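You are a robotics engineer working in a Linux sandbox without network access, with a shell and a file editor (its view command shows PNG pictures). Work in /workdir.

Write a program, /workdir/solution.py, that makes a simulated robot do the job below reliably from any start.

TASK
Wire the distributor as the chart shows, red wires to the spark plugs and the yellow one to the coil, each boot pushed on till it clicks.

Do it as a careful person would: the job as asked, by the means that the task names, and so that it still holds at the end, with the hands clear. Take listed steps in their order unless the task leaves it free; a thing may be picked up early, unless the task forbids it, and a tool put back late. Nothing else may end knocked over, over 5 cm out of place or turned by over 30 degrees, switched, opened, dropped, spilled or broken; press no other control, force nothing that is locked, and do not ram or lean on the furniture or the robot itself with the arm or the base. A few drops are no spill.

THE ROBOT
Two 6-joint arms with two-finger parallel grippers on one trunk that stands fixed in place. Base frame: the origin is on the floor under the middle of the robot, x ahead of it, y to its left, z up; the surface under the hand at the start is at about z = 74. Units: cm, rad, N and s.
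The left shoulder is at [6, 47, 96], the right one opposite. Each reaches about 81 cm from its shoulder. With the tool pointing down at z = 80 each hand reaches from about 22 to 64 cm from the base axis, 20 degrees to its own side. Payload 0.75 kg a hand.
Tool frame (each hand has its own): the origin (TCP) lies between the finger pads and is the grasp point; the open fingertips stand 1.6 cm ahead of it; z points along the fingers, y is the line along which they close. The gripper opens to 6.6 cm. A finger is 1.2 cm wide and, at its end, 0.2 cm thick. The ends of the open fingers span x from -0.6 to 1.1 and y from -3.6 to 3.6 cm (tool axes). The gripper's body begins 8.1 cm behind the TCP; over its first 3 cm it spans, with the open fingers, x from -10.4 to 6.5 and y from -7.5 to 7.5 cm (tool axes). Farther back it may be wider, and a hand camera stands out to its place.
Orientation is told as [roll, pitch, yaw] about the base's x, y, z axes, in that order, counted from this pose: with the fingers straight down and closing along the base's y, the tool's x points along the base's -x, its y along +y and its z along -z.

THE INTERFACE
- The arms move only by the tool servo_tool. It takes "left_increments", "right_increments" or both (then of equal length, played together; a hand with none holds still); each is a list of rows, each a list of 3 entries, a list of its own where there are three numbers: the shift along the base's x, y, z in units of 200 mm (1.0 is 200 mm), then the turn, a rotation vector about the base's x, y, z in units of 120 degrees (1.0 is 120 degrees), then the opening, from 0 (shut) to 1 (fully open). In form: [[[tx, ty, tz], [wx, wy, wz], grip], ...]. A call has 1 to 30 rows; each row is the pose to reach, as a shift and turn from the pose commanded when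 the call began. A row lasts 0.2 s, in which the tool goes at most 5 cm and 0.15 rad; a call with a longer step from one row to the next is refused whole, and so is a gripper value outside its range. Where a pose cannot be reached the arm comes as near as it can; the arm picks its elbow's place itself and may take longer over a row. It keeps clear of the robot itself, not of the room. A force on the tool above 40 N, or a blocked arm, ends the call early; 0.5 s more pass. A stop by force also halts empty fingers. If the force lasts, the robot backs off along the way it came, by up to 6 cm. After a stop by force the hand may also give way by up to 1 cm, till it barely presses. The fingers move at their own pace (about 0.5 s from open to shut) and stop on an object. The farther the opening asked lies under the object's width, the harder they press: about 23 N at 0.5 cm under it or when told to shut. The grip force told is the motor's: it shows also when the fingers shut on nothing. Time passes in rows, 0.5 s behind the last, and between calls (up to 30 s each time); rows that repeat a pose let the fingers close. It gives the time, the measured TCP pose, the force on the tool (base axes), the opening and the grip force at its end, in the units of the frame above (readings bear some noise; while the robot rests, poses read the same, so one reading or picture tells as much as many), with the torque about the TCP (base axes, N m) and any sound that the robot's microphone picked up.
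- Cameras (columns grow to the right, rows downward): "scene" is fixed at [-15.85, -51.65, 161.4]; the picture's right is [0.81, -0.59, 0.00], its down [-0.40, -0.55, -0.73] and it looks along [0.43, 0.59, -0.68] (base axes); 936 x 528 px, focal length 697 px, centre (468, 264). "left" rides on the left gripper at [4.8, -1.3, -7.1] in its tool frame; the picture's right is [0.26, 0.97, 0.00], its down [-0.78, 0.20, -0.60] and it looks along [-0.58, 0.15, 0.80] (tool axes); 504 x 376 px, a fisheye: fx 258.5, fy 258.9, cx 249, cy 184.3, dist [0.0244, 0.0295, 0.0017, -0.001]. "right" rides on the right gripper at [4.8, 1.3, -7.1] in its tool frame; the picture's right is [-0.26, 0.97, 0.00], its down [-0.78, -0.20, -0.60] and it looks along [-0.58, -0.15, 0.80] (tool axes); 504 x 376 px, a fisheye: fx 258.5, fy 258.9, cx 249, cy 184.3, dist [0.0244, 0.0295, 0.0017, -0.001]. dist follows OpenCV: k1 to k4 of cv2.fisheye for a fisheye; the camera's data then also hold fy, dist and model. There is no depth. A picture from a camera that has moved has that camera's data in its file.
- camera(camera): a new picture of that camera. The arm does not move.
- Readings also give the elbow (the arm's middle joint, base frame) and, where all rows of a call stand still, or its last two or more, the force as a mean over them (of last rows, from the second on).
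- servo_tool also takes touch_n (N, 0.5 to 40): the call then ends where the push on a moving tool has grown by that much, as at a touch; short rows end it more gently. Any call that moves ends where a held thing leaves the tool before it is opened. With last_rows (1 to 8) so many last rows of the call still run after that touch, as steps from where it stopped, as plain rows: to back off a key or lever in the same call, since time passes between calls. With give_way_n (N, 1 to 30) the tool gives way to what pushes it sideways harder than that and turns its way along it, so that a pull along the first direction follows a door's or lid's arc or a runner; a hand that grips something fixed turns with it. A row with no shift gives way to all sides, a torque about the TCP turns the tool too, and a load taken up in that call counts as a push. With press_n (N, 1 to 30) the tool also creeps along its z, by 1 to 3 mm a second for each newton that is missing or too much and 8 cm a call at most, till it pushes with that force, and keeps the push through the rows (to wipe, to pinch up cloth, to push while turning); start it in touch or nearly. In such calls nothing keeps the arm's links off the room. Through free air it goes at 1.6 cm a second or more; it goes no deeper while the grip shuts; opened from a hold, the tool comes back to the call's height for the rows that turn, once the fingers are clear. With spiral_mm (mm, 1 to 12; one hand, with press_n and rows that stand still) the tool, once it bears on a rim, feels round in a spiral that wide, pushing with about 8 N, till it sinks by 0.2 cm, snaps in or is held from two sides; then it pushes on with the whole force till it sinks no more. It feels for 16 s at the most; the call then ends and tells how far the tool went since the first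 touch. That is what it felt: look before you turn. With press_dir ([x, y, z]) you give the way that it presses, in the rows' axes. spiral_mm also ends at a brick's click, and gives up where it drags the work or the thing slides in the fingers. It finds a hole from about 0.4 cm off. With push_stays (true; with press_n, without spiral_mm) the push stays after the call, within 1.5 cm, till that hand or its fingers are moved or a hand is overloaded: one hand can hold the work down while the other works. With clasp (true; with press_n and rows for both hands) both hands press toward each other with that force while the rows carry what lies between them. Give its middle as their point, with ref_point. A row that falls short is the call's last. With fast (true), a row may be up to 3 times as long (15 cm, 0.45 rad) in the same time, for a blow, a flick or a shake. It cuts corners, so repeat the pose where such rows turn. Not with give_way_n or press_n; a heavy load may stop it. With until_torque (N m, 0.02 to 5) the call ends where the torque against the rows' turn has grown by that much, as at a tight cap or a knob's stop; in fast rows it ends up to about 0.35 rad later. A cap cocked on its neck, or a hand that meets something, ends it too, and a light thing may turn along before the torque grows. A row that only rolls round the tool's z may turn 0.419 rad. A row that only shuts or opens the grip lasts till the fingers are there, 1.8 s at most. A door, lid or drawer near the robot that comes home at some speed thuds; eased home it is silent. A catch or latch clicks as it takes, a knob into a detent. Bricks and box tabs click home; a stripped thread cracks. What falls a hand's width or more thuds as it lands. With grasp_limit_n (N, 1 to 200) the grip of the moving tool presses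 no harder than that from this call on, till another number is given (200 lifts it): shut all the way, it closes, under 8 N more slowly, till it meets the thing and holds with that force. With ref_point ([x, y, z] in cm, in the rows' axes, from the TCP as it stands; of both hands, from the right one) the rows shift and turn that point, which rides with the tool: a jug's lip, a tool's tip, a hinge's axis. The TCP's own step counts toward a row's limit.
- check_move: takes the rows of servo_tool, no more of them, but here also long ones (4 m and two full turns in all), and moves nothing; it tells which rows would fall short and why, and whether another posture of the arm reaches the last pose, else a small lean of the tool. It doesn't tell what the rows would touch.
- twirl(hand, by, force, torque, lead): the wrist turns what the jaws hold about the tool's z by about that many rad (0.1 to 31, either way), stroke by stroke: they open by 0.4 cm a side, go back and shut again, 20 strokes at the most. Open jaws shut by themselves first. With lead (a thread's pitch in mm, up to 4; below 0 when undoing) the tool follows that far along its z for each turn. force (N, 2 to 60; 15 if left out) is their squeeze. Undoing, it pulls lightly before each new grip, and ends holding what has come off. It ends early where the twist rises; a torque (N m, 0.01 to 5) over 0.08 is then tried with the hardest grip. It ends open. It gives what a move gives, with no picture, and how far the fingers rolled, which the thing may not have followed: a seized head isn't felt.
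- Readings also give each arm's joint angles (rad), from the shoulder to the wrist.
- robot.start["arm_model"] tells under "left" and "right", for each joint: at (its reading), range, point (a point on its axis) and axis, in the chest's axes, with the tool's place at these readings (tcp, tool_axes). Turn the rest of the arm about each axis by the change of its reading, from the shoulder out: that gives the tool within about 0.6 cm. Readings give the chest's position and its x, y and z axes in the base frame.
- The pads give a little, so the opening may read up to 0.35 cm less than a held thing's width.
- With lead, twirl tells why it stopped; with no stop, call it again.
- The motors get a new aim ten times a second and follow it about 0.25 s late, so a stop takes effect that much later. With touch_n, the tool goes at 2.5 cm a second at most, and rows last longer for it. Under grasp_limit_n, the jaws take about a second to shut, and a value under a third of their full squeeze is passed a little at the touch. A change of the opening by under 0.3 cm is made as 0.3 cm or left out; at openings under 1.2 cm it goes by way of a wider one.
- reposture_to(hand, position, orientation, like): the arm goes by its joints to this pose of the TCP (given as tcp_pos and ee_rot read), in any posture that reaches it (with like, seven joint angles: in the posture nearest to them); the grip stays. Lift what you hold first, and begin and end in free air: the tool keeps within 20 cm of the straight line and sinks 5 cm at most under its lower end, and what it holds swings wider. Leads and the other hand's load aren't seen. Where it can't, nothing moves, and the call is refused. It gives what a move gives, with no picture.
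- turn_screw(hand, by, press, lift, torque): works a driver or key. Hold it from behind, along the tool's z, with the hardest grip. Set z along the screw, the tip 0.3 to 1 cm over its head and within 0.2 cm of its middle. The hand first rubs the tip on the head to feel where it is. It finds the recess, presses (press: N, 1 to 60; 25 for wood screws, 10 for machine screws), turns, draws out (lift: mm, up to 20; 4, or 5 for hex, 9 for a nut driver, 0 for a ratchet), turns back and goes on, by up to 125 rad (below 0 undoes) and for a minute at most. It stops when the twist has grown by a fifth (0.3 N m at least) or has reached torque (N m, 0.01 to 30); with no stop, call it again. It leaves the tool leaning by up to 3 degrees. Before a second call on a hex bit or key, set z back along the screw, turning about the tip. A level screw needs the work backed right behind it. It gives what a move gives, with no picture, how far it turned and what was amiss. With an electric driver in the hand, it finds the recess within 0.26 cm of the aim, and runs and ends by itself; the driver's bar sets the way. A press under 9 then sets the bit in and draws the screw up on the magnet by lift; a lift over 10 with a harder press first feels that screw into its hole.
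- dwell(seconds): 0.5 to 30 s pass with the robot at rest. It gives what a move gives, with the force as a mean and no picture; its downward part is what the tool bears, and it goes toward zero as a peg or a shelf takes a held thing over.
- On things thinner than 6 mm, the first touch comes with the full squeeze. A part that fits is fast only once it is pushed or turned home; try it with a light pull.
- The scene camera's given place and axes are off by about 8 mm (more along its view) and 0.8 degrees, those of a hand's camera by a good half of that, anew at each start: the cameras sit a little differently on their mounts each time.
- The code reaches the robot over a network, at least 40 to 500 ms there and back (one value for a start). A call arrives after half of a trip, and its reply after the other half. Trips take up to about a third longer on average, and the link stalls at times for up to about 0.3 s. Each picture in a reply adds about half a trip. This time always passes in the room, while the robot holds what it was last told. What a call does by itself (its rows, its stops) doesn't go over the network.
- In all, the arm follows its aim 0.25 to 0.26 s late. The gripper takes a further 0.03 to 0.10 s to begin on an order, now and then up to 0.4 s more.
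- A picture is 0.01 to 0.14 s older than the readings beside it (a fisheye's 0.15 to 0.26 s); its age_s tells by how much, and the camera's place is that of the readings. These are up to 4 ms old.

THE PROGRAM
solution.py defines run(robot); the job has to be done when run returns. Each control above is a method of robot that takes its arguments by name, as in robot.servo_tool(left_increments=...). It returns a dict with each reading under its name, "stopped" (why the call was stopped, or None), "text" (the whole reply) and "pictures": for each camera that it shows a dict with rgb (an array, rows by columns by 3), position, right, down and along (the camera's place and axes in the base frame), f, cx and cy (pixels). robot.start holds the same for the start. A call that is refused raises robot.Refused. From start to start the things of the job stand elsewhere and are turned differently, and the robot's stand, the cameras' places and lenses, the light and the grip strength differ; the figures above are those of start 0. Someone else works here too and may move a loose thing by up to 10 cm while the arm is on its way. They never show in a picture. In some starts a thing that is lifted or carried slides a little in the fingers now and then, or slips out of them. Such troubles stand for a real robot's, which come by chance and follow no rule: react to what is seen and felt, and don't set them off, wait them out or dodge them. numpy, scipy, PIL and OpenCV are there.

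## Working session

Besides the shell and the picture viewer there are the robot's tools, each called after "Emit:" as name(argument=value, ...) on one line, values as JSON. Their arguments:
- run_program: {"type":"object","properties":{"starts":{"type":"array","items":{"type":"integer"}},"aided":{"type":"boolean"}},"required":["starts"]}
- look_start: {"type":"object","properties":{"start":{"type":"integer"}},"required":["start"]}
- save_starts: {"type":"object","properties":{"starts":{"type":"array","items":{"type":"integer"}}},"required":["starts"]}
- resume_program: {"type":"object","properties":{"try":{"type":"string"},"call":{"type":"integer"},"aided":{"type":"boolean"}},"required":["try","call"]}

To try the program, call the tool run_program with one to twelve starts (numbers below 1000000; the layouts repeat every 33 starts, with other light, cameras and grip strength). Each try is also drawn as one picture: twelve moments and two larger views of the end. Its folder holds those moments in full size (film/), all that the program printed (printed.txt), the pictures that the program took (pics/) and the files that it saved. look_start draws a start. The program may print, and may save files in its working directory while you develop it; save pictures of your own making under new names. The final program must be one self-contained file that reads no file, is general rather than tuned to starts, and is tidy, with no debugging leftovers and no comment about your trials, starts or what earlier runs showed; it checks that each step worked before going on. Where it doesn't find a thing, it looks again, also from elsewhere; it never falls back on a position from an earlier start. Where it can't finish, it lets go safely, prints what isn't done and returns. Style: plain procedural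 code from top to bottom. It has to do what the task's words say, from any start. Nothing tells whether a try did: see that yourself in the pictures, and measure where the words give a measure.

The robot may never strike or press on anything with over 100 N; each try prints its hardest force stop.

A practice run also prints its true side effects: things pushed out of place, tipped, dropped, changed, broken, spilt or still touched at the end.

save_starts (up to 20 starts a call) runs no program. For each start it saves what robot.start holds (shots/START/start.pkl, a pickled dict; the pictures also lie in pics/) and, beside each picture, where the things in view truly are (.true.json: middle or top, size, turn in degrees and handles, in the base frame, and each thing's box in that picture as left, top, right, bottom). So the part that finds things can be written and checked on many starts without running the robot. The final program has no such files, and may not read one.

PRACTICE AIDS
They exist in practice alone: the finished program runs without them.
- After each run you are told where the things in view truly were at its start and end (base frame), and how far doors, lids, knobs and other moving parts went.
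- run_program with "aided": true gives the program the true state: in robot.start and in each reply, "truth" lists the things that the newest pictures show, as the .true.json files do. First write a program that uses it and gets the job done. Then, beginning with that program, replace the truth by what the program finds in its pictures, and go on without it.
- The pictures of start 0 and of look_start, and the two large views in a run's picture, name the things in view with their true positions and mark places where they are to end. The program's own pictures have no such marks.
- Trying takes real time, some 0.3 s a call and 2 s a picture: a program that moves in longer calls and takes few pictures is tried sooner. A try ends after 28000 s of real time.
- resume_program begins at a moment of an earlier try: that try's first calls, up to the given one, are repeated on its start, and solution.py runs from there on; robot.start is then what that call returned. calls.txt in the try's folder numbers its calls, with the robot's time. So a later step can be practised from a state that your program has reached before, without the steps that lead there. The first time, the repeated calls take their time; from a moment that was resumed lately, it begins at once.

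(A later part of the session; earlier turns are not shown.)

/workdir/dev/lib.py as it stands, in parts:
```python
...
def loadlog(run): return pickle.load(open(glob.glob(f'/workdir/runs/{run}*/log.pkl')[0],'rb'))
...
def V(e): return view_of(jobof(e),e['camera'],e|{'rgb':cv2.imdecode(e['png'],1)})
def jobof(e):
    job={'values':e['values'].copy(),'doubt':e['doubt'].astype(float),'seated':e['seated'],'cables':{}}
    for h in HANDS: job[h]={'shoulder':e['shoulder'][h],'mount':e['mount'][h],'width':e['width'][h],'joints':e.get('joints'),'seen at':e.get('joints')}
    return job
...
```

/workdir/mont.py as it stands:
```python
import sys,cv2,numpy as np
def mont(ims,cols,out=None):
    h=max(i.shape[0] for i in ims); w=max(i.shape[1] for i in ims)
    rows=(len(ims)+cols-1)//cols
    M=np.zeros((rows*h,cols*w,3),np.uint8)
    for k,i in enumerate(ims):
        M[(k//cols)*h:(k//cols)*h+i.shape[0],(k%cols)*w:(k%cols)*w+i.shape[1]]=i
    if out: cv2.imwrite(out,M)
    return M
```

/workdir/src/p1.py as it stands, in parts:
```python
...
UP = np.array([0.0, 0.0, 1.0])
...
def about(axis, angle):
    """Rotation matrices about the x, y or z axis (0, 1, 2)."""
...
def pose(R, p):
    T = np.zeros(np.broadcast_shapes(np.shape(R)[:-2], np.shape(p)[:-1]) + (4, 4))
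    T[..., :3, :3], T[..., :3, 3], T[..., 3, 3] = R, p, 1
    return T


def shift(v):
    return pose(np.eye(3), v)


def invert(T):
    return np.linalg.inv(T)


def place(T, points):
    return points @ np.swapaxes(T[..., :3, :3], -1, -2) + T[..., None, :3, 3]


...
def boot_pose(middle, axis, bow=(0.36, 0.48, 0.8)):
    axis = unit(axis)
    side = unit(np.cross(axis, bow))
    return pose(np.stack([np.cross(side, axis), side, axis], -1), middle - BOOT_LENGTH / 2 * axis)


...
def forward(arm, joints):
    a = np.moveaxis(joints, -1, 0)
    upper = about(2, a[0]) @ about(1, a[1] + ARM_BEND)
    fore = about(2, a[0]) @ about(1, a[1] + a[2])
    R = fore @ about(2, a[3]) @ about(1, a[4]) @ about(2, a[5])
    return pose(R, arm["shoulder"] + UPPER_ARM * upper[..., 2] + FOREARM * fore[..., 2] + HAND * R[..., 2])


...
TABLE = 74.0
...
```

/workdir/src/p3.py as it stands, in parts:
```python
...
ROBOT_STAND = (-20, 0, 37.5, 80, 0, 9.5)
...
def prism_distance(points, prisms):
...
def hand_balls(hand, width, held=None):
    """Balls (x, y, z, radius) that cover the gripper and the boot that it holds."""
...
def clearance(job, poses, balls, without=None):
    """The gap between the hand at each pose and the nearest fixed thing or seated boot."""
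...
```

```bash
cd /workdir; cat > nt.sh <<'EOF'
#!/bin/bash
# nt.sh run from to [exclude-regex]
sed -n "$2,$3p" runs/$1*/notes.txt | grep -Ev "${4:-route|miss|track|cmd.*None $}" | sed 's/  */ /g; s/\[ /[/g' | cut -c1-${W:-190}
EOF
chmod +x nt.sh; ./nt.sh 013 112 352
```

```text
=== step {'colour': 'red', 'post': 'tower 3', 'other': 'plug 3', 'hand': 'left'} call 55
 option [25.69 27.52 75.4 0.89 0.25 0.39] doubt 1.8 bow [6.58 2.33 -0.5 ] TRUE [25.7, 27.6, 74.9] y-84 t90
 plan left [25.69 27.52 75.4 0.89 0.25 0.39] cost 9.0 slant 55 depth 1.0 roll 70 gap 0.10
 option [27.03 32.56 75.2 0.88 0.3 0.36] doubt 2.3 bow [10.96 6.92 -0.55] TRUE [27.1, 32.7, 74.9] y-77 t90
 plan left [27.03 32.56 75.2 0.88 0.3 0.36] cost 10.6 slant 63 depth 1.0 roll 80 gap 0.12
 option [28.02 42.14 75. 0.95 0.07 -0.31] doubt 3.2 bow [11.98 4.84 -0.55] TRUE [28.0, 42.4, 74.9] y-87 t90
 plan left [28.02 42.14 75. 0.95 0.07 -0.31] cost 19.3 slant 63 depth 1.0 roll 80 gap 0.06
 option [57.53 30.01 73.01 -0.99 -0.13 0.06] doubt 2.0 bow [-12.62 2.81 -0.55] TRUE [55.4, 30.9, 74.9] y-83 t90
 plan left [57.53 30.01 73.01 -0.99 -0.13 0.06] cost 143.7 slant 55 depth 1.0 roll 250 gap -0.63
 option [57.14 39.3 73.9 -0.97 -0.24 -0.04] doubt 3.0 bow [-13.05 1.4 -0.55] TRUE [56.1, 39.5, 74.9] y-77 t90
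 plan left [57.14 39.3 73.9 -0.97 -0.24 -0.04] cost 19.3 slant 55 depth 1.0 roll 280 gap 0.04
 option [59.09 43.76 73.66 -1. -0.05 -0.08] doubt 3.4 bow [-12.61 3.79 -0.55] TRUE [57.8, 43.8, 74.9] y-87 t90
 plan left [59.09 43.76 73.66 -1. -0.05 -0.08] cost 22.7 slant 63 depth 1.0 roll 280 gap 0.07
 plan left [25.69 27.52 75.4 0.89 0.25 0.39] cost 9.0 slant 55 depth 1.0 roll 70 gap 0.10
 off [0.03 0.39 -0.11 -1.55 -13.54 22. ]
 again [25.77 27.31 75.17 0.98 0.1 0.04] surprise 4.6 fit 0.95 lying 1.3 TRUE [25.7, 27.6, 74.9] y-84 t90
 off [-0.02 -0. -0.01 0.31 0.17 5.98]
 again [25.78 27.28 75.24 0.99 0.09 0.06] surprise 0.2 fit 0.92 lying 6.3 TRUE [25.7, 27.6, 74.9] y-84 t90
 off [-0. -0.01 -0. 0.28 0.19 0.19]
 again [25.79 27.29 75.26 0.99 0.09 0.07] surprise 0.0 fit 0.92 lying 7.7 TRUE [25.7, 27.6, 74.9] y-84 t90
 off [-0.01 0.01 0. 0.25 0.18 0.14]
 again [25.77 27.3 75.27 0.99 0.09 0.06] surprise 0.0 fit 0.93 lying 7.9 TRUE [25.7, 27.6, 74.9] y-84 t90
 off [-0. 0.01 0. 0.06 0.02 0.01]
 held mouth [1.36 -0.01 1.54] axis [-0.81 0.01 -0.59] fit 0.94 world [25.67 27.31 75.17 0.99 0.1 0.03] TRUE [25.7, 27.6, 74.9] y-84 t90
 seat tower 3 spin 110 cost 3.4 [-1.18 0.66 1.38 0.98 1.51 -2.11]
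 held mouth [1.41 0.01 1.46] axis [-0.83 0.01 -0.55] fit 0.93 world [38.09 12.55 90.42 0.06 0.04 1. ] TRUE [38.1, 12.8, 90.3] y-50 t4
 over [-1.14 0.07 3.52] lean [0.06 0.04]
 held mouth [1.37 0.04 1.52] axis [-0.82 0. -0.57] fit 0.91 world [38.9 12.77 90.06 -0.01 -0.02 1. ] TRUE [38.9, 13.1, 90.0] y-50 t1
 over [-0.23 0.47 3.12] lean [-0.01 -0.02]
 held mouth [1.38 0.03 1.53] axis [-0.81 -0. -0.59] fit 0.76 world [38.98 12.17 89.31 -0.01 -0.01 1. ] TRUE [39.0, 12.5, 89.3] y-50 t1
 over [-0.16 -0.16 2.38] lean [-0.01 -0.01]
 held mouth [1.4 0.02 1.49] axis [-0.82 0.01 -0.57] fit 0.79 world [39.18 12.28 89.23 0.01 0.02 1. ] TRUE [39.2, 12.6, 89.2] y-50 t2
 over [0.01 -0.13 2.28] lean [0.01 0.02]
 held mouth [1.54 0.02 1.23] axis [-0.88 0.01 -0.48] fit 0.56 world [39.05 12.29 88.32 0.08 0.08 0.99] TRUE [39.2, 12.7, 88.2] y-50 t1
 over [-0.26 -0.24 1.39] lean [0.08 0.08]
 held mouth [1.43 0.02 1.44] axis [-0.84 0.01 -0.55] fit 0.74 world [38.97 12.18 89.15 0.02 0.03 1. ] TRUE [39.0, 12.5, 89.1] y-51 t1
 over [-0.23 -0.25 2.19] lean [0.02 0.03]
 held mouth [1.38 0.04 1.51] axis [-0.82 0. -0.57] fit 0.93 world [39.13 12.27 89.58 -0.01 -0.02 1. ] TRUE [39.2, 12.6, 89.5] y-51 t1
 over [0.01 -0.04 2.66] lean [-0.02 -0.02]
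 held mouth [1.57 0.02 1.18] axis [-0.89 0.02 -0.46] fit 0.45 world [39.04 12.47 88.15 0.09 0.09 0.99] TRUE [39.2, 12.8, 88.1] y-50 t0
 over [-0.3 -0.07 1.23] lean [0.09 0.08]
 held mouth [1.42 0.02 1.44] axis [-0.84 0.01 -0.54] fit 0.82 world [39.07 12.62 89.29 0.02 0.03 1. ] TRUE [39.1, 12.9, 89.2] y-50 t1
 over [-0.12 0.2 2.32] lean [0.02 0.02]
 held mouth [1.38 0.04 1.52] axis [-0.82 0. -0.57] fit 0.87 world [39.12 12.32 89.47 -0.02 -0.03 1. ] TRUE [39.1, 12.6, 89.4] y-51 t1
 over [0. 0.03 2.51] lean [-0.02 -0.03]
 held mouth [1.54 0.02 1.24] axis [-0.88 0.02 -0.48] fit 0.59 world [39.17 12.29 88.13 0.08 0.08 0.99] TRUE [39.3, 12.7, 88.0] y-51 t1
 over [-0.14 -0.25 1.19] lean [0.08 0.08]
 push [-0.02 0.01 -0.15] TRUE [39.0, 12.5, 87.5] y-51 t4
 push [-0. -0.01 -0.21] TRUE [39.0, 12.5, 87.4] y-52 t5
 push [-0.01 -0.01 -0.25] TRUE [39.0, 12.5, 87.4] y-51 t5
 TEXT 96 left joints allow a turn about the tool's z of: [5.236, -0.698] | heard: snap
 cmd left 1 t 210.4 F [-3.2 -3.1 13.2] w 1.69 None snap
 push [-0.03 0.01 -0.58] TRUE [39.0, 12.5, 87.0] y-51 t5
=== step {'colour': 'red', 'post': 'plug 3', 'other': 'tower 3', 'hand': 'left'} call 102
 option [27.08 32.39 74.97 0.97 0.22 -0.05] doubt 10.1 bow [11.01 6.96 -0.55] TRUE [27.1, 32.7, 74.9] y-77 t90
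 option [28.06 42.08 74.67 0.99 0.01 0.12] doubt 35.2 bow [12.21 4.8 -0.55] TRUE [28.0, 42.4, 74.9] y-87 t90
 option [27.16 32.45 75.53 0.88 0.17 -0.44] doubt 10.0 bow [10.86 6.93 -0.55] TRUE [27.1, 32.7, 74.9] y-77 t90
 option [27.98 42.13 74.6 0.99 0.07 -0.09] doubt 36.0 bow [12.07 4.82 -0.55] TRUE [28.0, 42.4, 74.9] y-87 t90
 option [57.27 39.41 73.66 -0.97 -0.23 -0.06] doubt 39.0 bow [-13.08 1.43 -0.55] TRUE [56.1, 39.5, 74.9] y-77 t90
 option [58.65 43.77 74.02 -1. -0.04 -0.03] doubt 60.0 bow [-12.55 3.73 -0.55] TRUE [57.8, 43.8, 74.9] y-87 t90
=== step {'colour': 'red', 'post': 'plug 3', 'other': 'tower 3', 'hand': 'left'} call 106
 option [27.1 32.39 74.91 0.97 0.22 -0.05] doubt 10.2 bow [11.03 6.92 -0.55] TRUE [27.1, 32.7, 74.9] y-77 t90
 option [27.94 41.99 75. 1. 0.06 -0.05] doubt 34.7 bow [12.07 4.78 -0.55] TRUE [28.0, 42.4, 74.9] y-87 t90
 option [21.57 28.32 81.67 0.31 -0.32 0.9 ] doubt 0.0 bow [17.48 -16.04 5.26] TRUE [21.3, 28.4, 79.9] y153 t29
 plan left [21.57 28.32 81.67 0.31 -0.32 0.9 ] cost 2.8 slant 40 depth 0.3 roll 350 gap 0.34
 option [27.17 32.35 74.67 0.9 0.17 -0.4 ] doubt 10.0 bow [10.87 6.93 -0.55] TRUE [27.1, 32.7, 74.9] y-77 t90
 option [28.04 41.9 75.36 0.93 0.13 -0.35] doubt 34.0 bow [11.94 4.84 -0.55] TRUE [28.0, 42.4, 74.9] y-87 t90
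 option [56.72 39.26 74.29 -0.98 -0.22 0.01] doubt 35.9 bow [-12.95 1.44 -0.55] TRUE [56.1, 39.5, 74.9] y-77 t90
 option [58.47 43.68 74.15 -1. -0.03 0. ] doubt 59.1 bow [-12.5 3.72 -0.55] TRUE [57.8, 43.8, 74.9] y-87 t90
 plan left [21.57 28.32 81.67 0.31 -0.32 0.9 ] cost 2.8 slant 40 depth 0.3 roll 350 gap 0.34
 off [-0.09 -0.47 0.59 4.23 -6.6 20.59]
 again [21.26 28.07 80.09 0.31 -0.36 0.88] surprise 1.5 fit 0.98 lying 678.6 TRUE [21.3, 28.4, 79.9] y153 t29
 off [-0.05 0.02 0. 0.47 -0.58 7.53]
 TEXT 114 left hand out of reach, approached as far as the arm can: row 6 (row 6: the arm would meet the robot's body; short by 0.8 cm and 0.0 rad) | left joints allow a turn about the tool'
 again [21.26 28.06 80.09 0.26 -0.32 0.86] surprise 2.6 fit 0.66 lying 1021.9 TRUE [21.3, 28.4, 79.9] y153 t29
 off [-0.04 -0.04 -0.01 0.2 -0.26 3.32]
 TEXT 116 left hand out of reach, approached as far as the arm can: row 1 (row 1: the arm would meet the robot's body; short by 0.5 cm and 0.017 rad) | left joints allow a turn about the too
 again [21.82 27.83 79.9 0.08 -0.26 0.81] surprise 20.9 fit 0.49 lying 998.1 TRUE [21.3, 28.4, 79.9] y153 t29
 off [-0.11 -0.21 -0.01 -0.42 -0.18 3.65]
 TEXT 118 left hand out of reach, approached as far as the arm can: row 3 (row 3: the arm would meet the robot's body; short by 0.5 cm and 0.035 rad) | left joints allow a turn about the too
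 again [21.41 27.98 80.04 0.15 -0.28 0.9 ] surprise 9.0 fit 0.68 lying 1309.5 TRUE [21.3, 28.4, 79.9] y153 t29
 off [-0.06 -0.16 -0.01 0.09 -0.38 3.3 ]
 TEXT 120 left hand out of reach, approached as far as the arm can: row 2 (row 2: the arm would meet the robot's body; short by 0.3 cm and 0.017 rad) | left joints allow a turn about the too
 again [21.32 28.02 80.08 0.17 -0.29 0.93] surprise 0.5 fit 0.68 lying 1373.5 TRUE [21.3, 28.4, 79.9] y153 t29
 off [-0.05 -0.15 -0.01 0.11 -0.41 3.21]
 TEXT 122 left hand out of reach, approached as far as the arm can: row 2 (row 2: the arm would meet the robot's body; short by 0.3 cm and 0.017 rad) | left joints allow a turn about the too
 again [21.32 28.02 80.11 0.2 -0.31 0.94] surprise 0.8 fit 0.62 lying 1113.3 TRUE [21.3, 28.4, 79.9] y153 t29
 off [-0.04 -0.12 -0. 0.03 -0.42 3.14]
 TEXT 124 left hand out of reach, approached as far as the arm can: row 2 (row 2: the arm would meet the robot's body; short by 0.3 cm and 0.017 rad) | left joints allow a turn about the too
 again [21.85 27.81 79.93 0.02 -0.23 0.87] surprise 22.3 fit 0.47 lying 1059.5 TRUE [21.3, 28.4, 79.9] y153 t29
 off [-0.1 -0.3 -0.01 -0.54 -0.32 3.47]
 TEXT 126 left hand out of reach, approached as far as the arm can: row 3 (row 3: the arm would meet the robot's body; short by 0.3 cm and 0.035 rad) | left joints allow a turn about the too
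 again [21.49 27.94 80.06 0.13 -0.28 0.95] surprise 12.1 fit 0.63 lying 1064.2 TRUE [21.3, 28.4, 79.9] y153 t29
 off [-0.06 -0.19 -0.01 -0.22 -0.4 3.23]
 TEXT 128 left hand out of reach, approached as far as the arm can: row 3 (row 3: the arm would meet the robot's body; short by 0.6 cm and 0.035 rad) | left joints allow a turn about the too
 again [22. 27.73 79.87 -0.02 -0.22 0.89] surprise 16.6 fit 0.48 lying 1034.1 TRUE [21.3, 28.4, 79.9] y153 t29
=== step {'colour': 'red', 'post': 'plug 3', 'other': 'tower 3', 'hand': 'left'} call 131
 option [27.12 32.38 74.98 0.97 0.21 -0.08] doubt 10.1 bow [10.97 6.97 -0.55] TRUE [27.1, 32.7, 74.9] y-77 t90
 option [28.05 42.02 74.83 1. 0.05 -0.01] doubt 35.1 bow [12.11 4.8 -0.55] TRUE [28.0, 42.4, 74.9] y-87 t90
 option [60.03 39.62 72.22 -0.96 -0.23 -0.16] doubt 49.7 bow [-13.27 1.54 -0.55] TRUE [56.1, 39.5, 74.9] y-77 t90
 option [27.17 32.32 74.72 0.97 0.23 0.11] doubt 10.2 bow [11. 6.97 -0.55] TRUE [27.1, 32.7, 74.9] y-77 t90
 option [28.08 41.86 75.35 0.93 0.13 -0.34] doubt 33.9 bow [11.95 4.88 -0.55] TRUE [28.0, 42.4, 74.9] y-87 t90
 option [57.1 39.3 73.87 -0.97 -0.23 -0.03] doubt 37.8 bow [-13.03 1.42 -0.55] TRUE [56.1, 39.5, 74.9] y-77 t90
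 option [58.64 43.69 73.94 -1. -0.03 -0.07] doubt 59.9 bow [-12.6 3.76 -0.55] TRUE [57.8, 43.8, 74.9] y-87 t90
=== step {'colour': 'red', 'post': 'plug 3', 'other': 'tower 3', 'hand': 'left'} call 135
 option [27.12 32.36 74.97 0.98 0.21 -0.06] doubt 10.1 bow [11. 6.95 -0.55] TRUE [27.1, 32.7, 74.9] y-77 t90
 option [28.11 42.07 74.59 1. 0.03 0.07] doubt 35.5 bow [12.16 4.82 -0.55] TRUE [28.0, 42.4, 74.9] y-87 t90
 option [59.92 39.56 72.4 -0.97 -0.26 -0.02] doubt 48.8 bow [-12.95 1.43 -0.55] TRUE [56.1, 39.5, 74.9] y-77 t90
 option [27.2 32.38 75.75 0.87 0.16 -0.47] doubt 9.9 bow [10.82 6.91 -0.55] TRUE [27.1, 32.7, 74.9] y-77 t90
 option [28.09 41.85 75.34 0.94 0.13 -0.32] doubt 33.9 bow [11.97 4.87 -0.55] TRUE [28.0, 42.4, 74.9] y-87 t90
 option [55.57 39.03 75.55 -0.97 -0.24 0.04] doubt 29.9 bow [-12.95 1.37 -0.55] TRUE [56.1, 39.5, 74.9] y-77 t90
 option [58.26 43.55 74.4 -1. -0.04 0. ] doubt 57.6 bow [-12.49 3.74 -0.55] TRUE [57.8, 43.8, 74.9] y-87 t90
=== step {'colour': 'yellow', 'post': 'centre tower', 'other': 'coil', 'hand': 'right'} call 140
```

```bash
cd /workdir; W=170 ./nt.sh 013 414 456 "route|miss|track|cmd.*None $|option"; sed -n 160,225p runs/013_start2/notes.txt | grep miss | cut -c1-130; cd dev; cat > t17.py <<'EOF'
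from lib import *
L=loadlog('013'); ims=[]
for e in L:
    if e['call'] in (74,78,80,86,91,168,185,115): ims.append(V(e)['rgb'][:,:,::-1]); 
print([e['call'] for e in L if 70<e['call']<120])
job=jobof(L[14]); B=boot_pose(np.array([33.5,-11.6,74.9]),np.array([1,.08,0]),[0,-1,0])
held=pose(about(1,np.radians(55)+np.pi),[.2,0,1.02])@shift(-1.45*UP)@pose(about(2,np.radians(270)),0*UP)
T=B@invert(held); b=hand_balls('right',3.4); g=np.array([clearance(job,T,x[None]) for x in b]); print(T,job['values'][:4],np.c_[b,g][g<.3])
EOF
python t17.py
```

```text
=== step {'colour': 'yellow', 'post': 'coil', 'other': 'centre tower', 'hand': 'right'} call 168
 plan right [52.11 -8.27 81.12 -0.3 0.36 0.88] cost 2.3 slant 47 depth 0.3 roll 40 gap 0.35
 plan right [52.11 -8.27 81.12 -0.3 0.36 0.88] cost 2.3 slant 47 depth 0.3 roll 40 gap 0.35
 off [-0.34 -0.39 -1.63 -12. 4.92 18.28]
 again [52.14 -8.38 81.24 -0.27 0.36 0.88] surprise 0.6 fit 0.95 lying 1837.4 TRUE [52.3, -7.9, 81.0] y160 t28
 off [-0.03 0. 0.01 0.13 -0.05 6.12]
 again [52.16 -8.36 81.16 -0.27 0.35 0.89] surprise 0.2 fit 0.88 lying 3329.5 TRUE [52.3, -7.9, 81.0] y160 t28
 off [0.01 -0.02 0. -0.19 -0.32 -0.09]
 again [52.14 -8.36 81.16 -0.27 0.34 0.9 ] surprise 0.1 fit 0.89 lying 3240.1 TRUE [52.3, -7.9, 81.0] y160 t28
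 off [-0. -0.01 0. 0.1 0.3 0.1 ]
 again [52.16 -8.38 81.17 -0.27 0.33 0.9 ] surprise 0.0 fit 0.89 lying 3412.9 TRUE [52.3, -7.9, 81.0] y160 t28
 off [-0. -0.01 0.01 0.17 0.34 0.05]
 again [52.14 -8.35 81.15 -0.27 0.33 0.9 ] surprise 0.0 fit 0.89 lying 3487.4 TRUE [52.3, -7.9, 81.0] y160 t28
 off [-0. 0. -0. -0.09 -0.1 -0.1 ]
 held mouth [1.28 0. 1.17] axis [-0.76 -0.01 -0.66] fit 0.77 world [51.91 -8.46 81.18 -0.26 0.36 0.89] TRUE [52.1, -8.0, 81.0] y161 t28
=== step {'colour': 'yellow', 'post': 'coil', 'other': 'centre tower', 'hand': 'right'} call 185
   miss [-0.16 -0.14 -0.02] mrad [-4.  3. -4. -2.  4. -7.] moved [  5.  11.  -8. -11. -28.  -4.] at [-1.18  0.7   1.39  1.    1.49
   miss [ 0.01 -0.09 -0.13] mrad [-1.  2.  1.  3. -5. -7.] moved [  9. -10.   7. -10. -14.  12.] at [-1.18  0.69  1.39  0.99  1.48
   miss [-0.04 -0.02  0.17] mrad [-1. -6.  3. -1. -2.  1.] moved [ -3.  29.  -1.  13.   2. -16.] at [-1.18  0.72  1.39  1.01  1.48
   miss [-0.14 -0.16 -0.37] mrad [-4.  7.  0. -0. -4. -6.] moved [  0. -21.  -6.  -2.  17.  22.] at [-1.18  0.69  1.39  1.    1.49
   miss [-0.05 -0.11  0.26] mrad [-2. -3. -5. -2.  4.  6.] moved [-1.  9. -5. 24. 20. -2.] at [-1.19  0.71  1.38  1.03  1.51 -2.16
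   miss [-0.02  0.18 -0.01] mrad [ 0. -1.  6.  2.  3. -3.] moved [  6.  13.  16. -14. -37. -23.] at [-1.18  0.72  1.39  1.01  1.48
   miss [-0.04  0.07 -0.27] mrad [ 1.  2.  4. -3. -4. -3.] moved [ -0. -24.  -6.  -2.  19.  24.] at [-1.18  0.69  1.39  1.01  1.5 
   miss [-0.04 -0.04  0.14] mrad [-0. -4. -1. -4. -0.  2.] moved [ -8.  15. -12.  26.  16.  -1.] at [-1.19  0.71  1.38  1.03  1.51
   miss [ 0.09 -0.01 -0.04] mrad [  1.   7. -10.  -0.   7.   3.] moved [  8.   5.  17. -22. -44. -17.] at [-1.18  0.71  1.4   1.01
   miss [-0.27 -0.24  0.33] mrad [-8. -8.  5.  4. -0.  0.] moved [-21.  56.  -6.  81.  48. -46.] at [-1.2   0.77  1.38  1.09  1.52
   miss [-0.07  0.02 -0.34] mrad [-1.  1.  9. -2. -9.  1.] moved [ -99.    2. -112.  -51.  131.   46.] at [-1.31  0.79  1.27  1.06
[71, 73, 75, 77, 79, 81, 83, 85, 87, 89, 91, 98, 101, 102, 104, 106, 108, 110, 112, 115, 117, 119]
[[ -0.82  -0.08  -0.57  33.6 ]
 [ -0.07   1.    -0.05 -11.59]
 [  0.57   0.    -0.82  75.62]
 [  0.     0.     0.     1.  ]] [36.42  9.71 74.01  0.  ] [[ -1.7    6.    -9.8    2.8   -0.79]
 [  1.7    6.    -9.8    2.8   -2.52]
 [ -8.2    0.   -12.4    4.    -0.4 ]
 [ -3.     0.   -14.     5.     0.27]
 [ -0.3   -1.85   1.4    0.15   0.14]
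 [ -0.3    1.85   1.4    0.15   0.14]]
```

```bash
cd /workdir; grep -B3 "held mouth" runs/013_start2/notes.txt | grep -o "w [01]\.[0-9]*" | uniq -c | tr '\n' ';'; cd dev; cat > t17.py <<'EOF'
from lib import *
L=loadlog('013'); ims=[]
for e in L:
    if e['call'] in (75,79,83,91,98,115,104,184): 
        v=V(e); ims.append(v['rgb'][:,:,::-1]); 
    if e['call'] in (83,91): ims.append(np.uint8(np.dstack([np.clip(v['red']/1.3,0,1)*255]*3)))
    if e['call'] in (115,117,119):
        job=jobof(e); T=forward(job['left'],e['joints']); b=hand_balls('left',3.4); g=prism_distance(place(T,b[:,:3])-TABLE*UP,[ROBOT_STAND])-b[:,3]; print(np.c_[b,place(T,b[:,:3]),g][np.argsort(g)[:3]])
mont([cv2.resize(i,None,fx=.75,fy=.75,interpolation=cv2.INTER_AREA) for i in ims],4,'../v/a.png')
EOF
python t17.py
```

```text
     18 w 1.69;      1 w 1.58;      1 w 1.55;      2 w 1.58;      8 w 1.69;      1 w 1.66;     29 w 1.69;      7 w 1.66;      3 w 1.55;      1 w 1.58;      1 w 1.55;[[ 1.09 -2.46 -2.4   0.76 18.05 26.79 84.88  0.73]
 [ 0.98 -2.17 -0.8   0.47 18.79 26.89 83.44  0.82]
 [ 0.81 -1.98  0.5   0.28 19.42 26.89 82.27  1.64]]
[[ 1.09 -2.46 -2.4   0.76 18.04 26.83 84.85  0.69]
 [ 0.98 -2.17 -0.8   0.47 18.78 26.92 83.4   0.81]
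 [ 0.81 -1.98  0.5   0.28 19.41 26.93 82.23  1.63]]
[[ 1.09 -2.46 -2.4   0.76 18.15 26.85 84.76  0.67]
 [ 0.98 -2.17 -0.8   0.47 18.91 26.95 83.32  0.93]
 [ 0.81 -1.98  0.5   0.28 19.54 26.96 82.16  1.76]]
```

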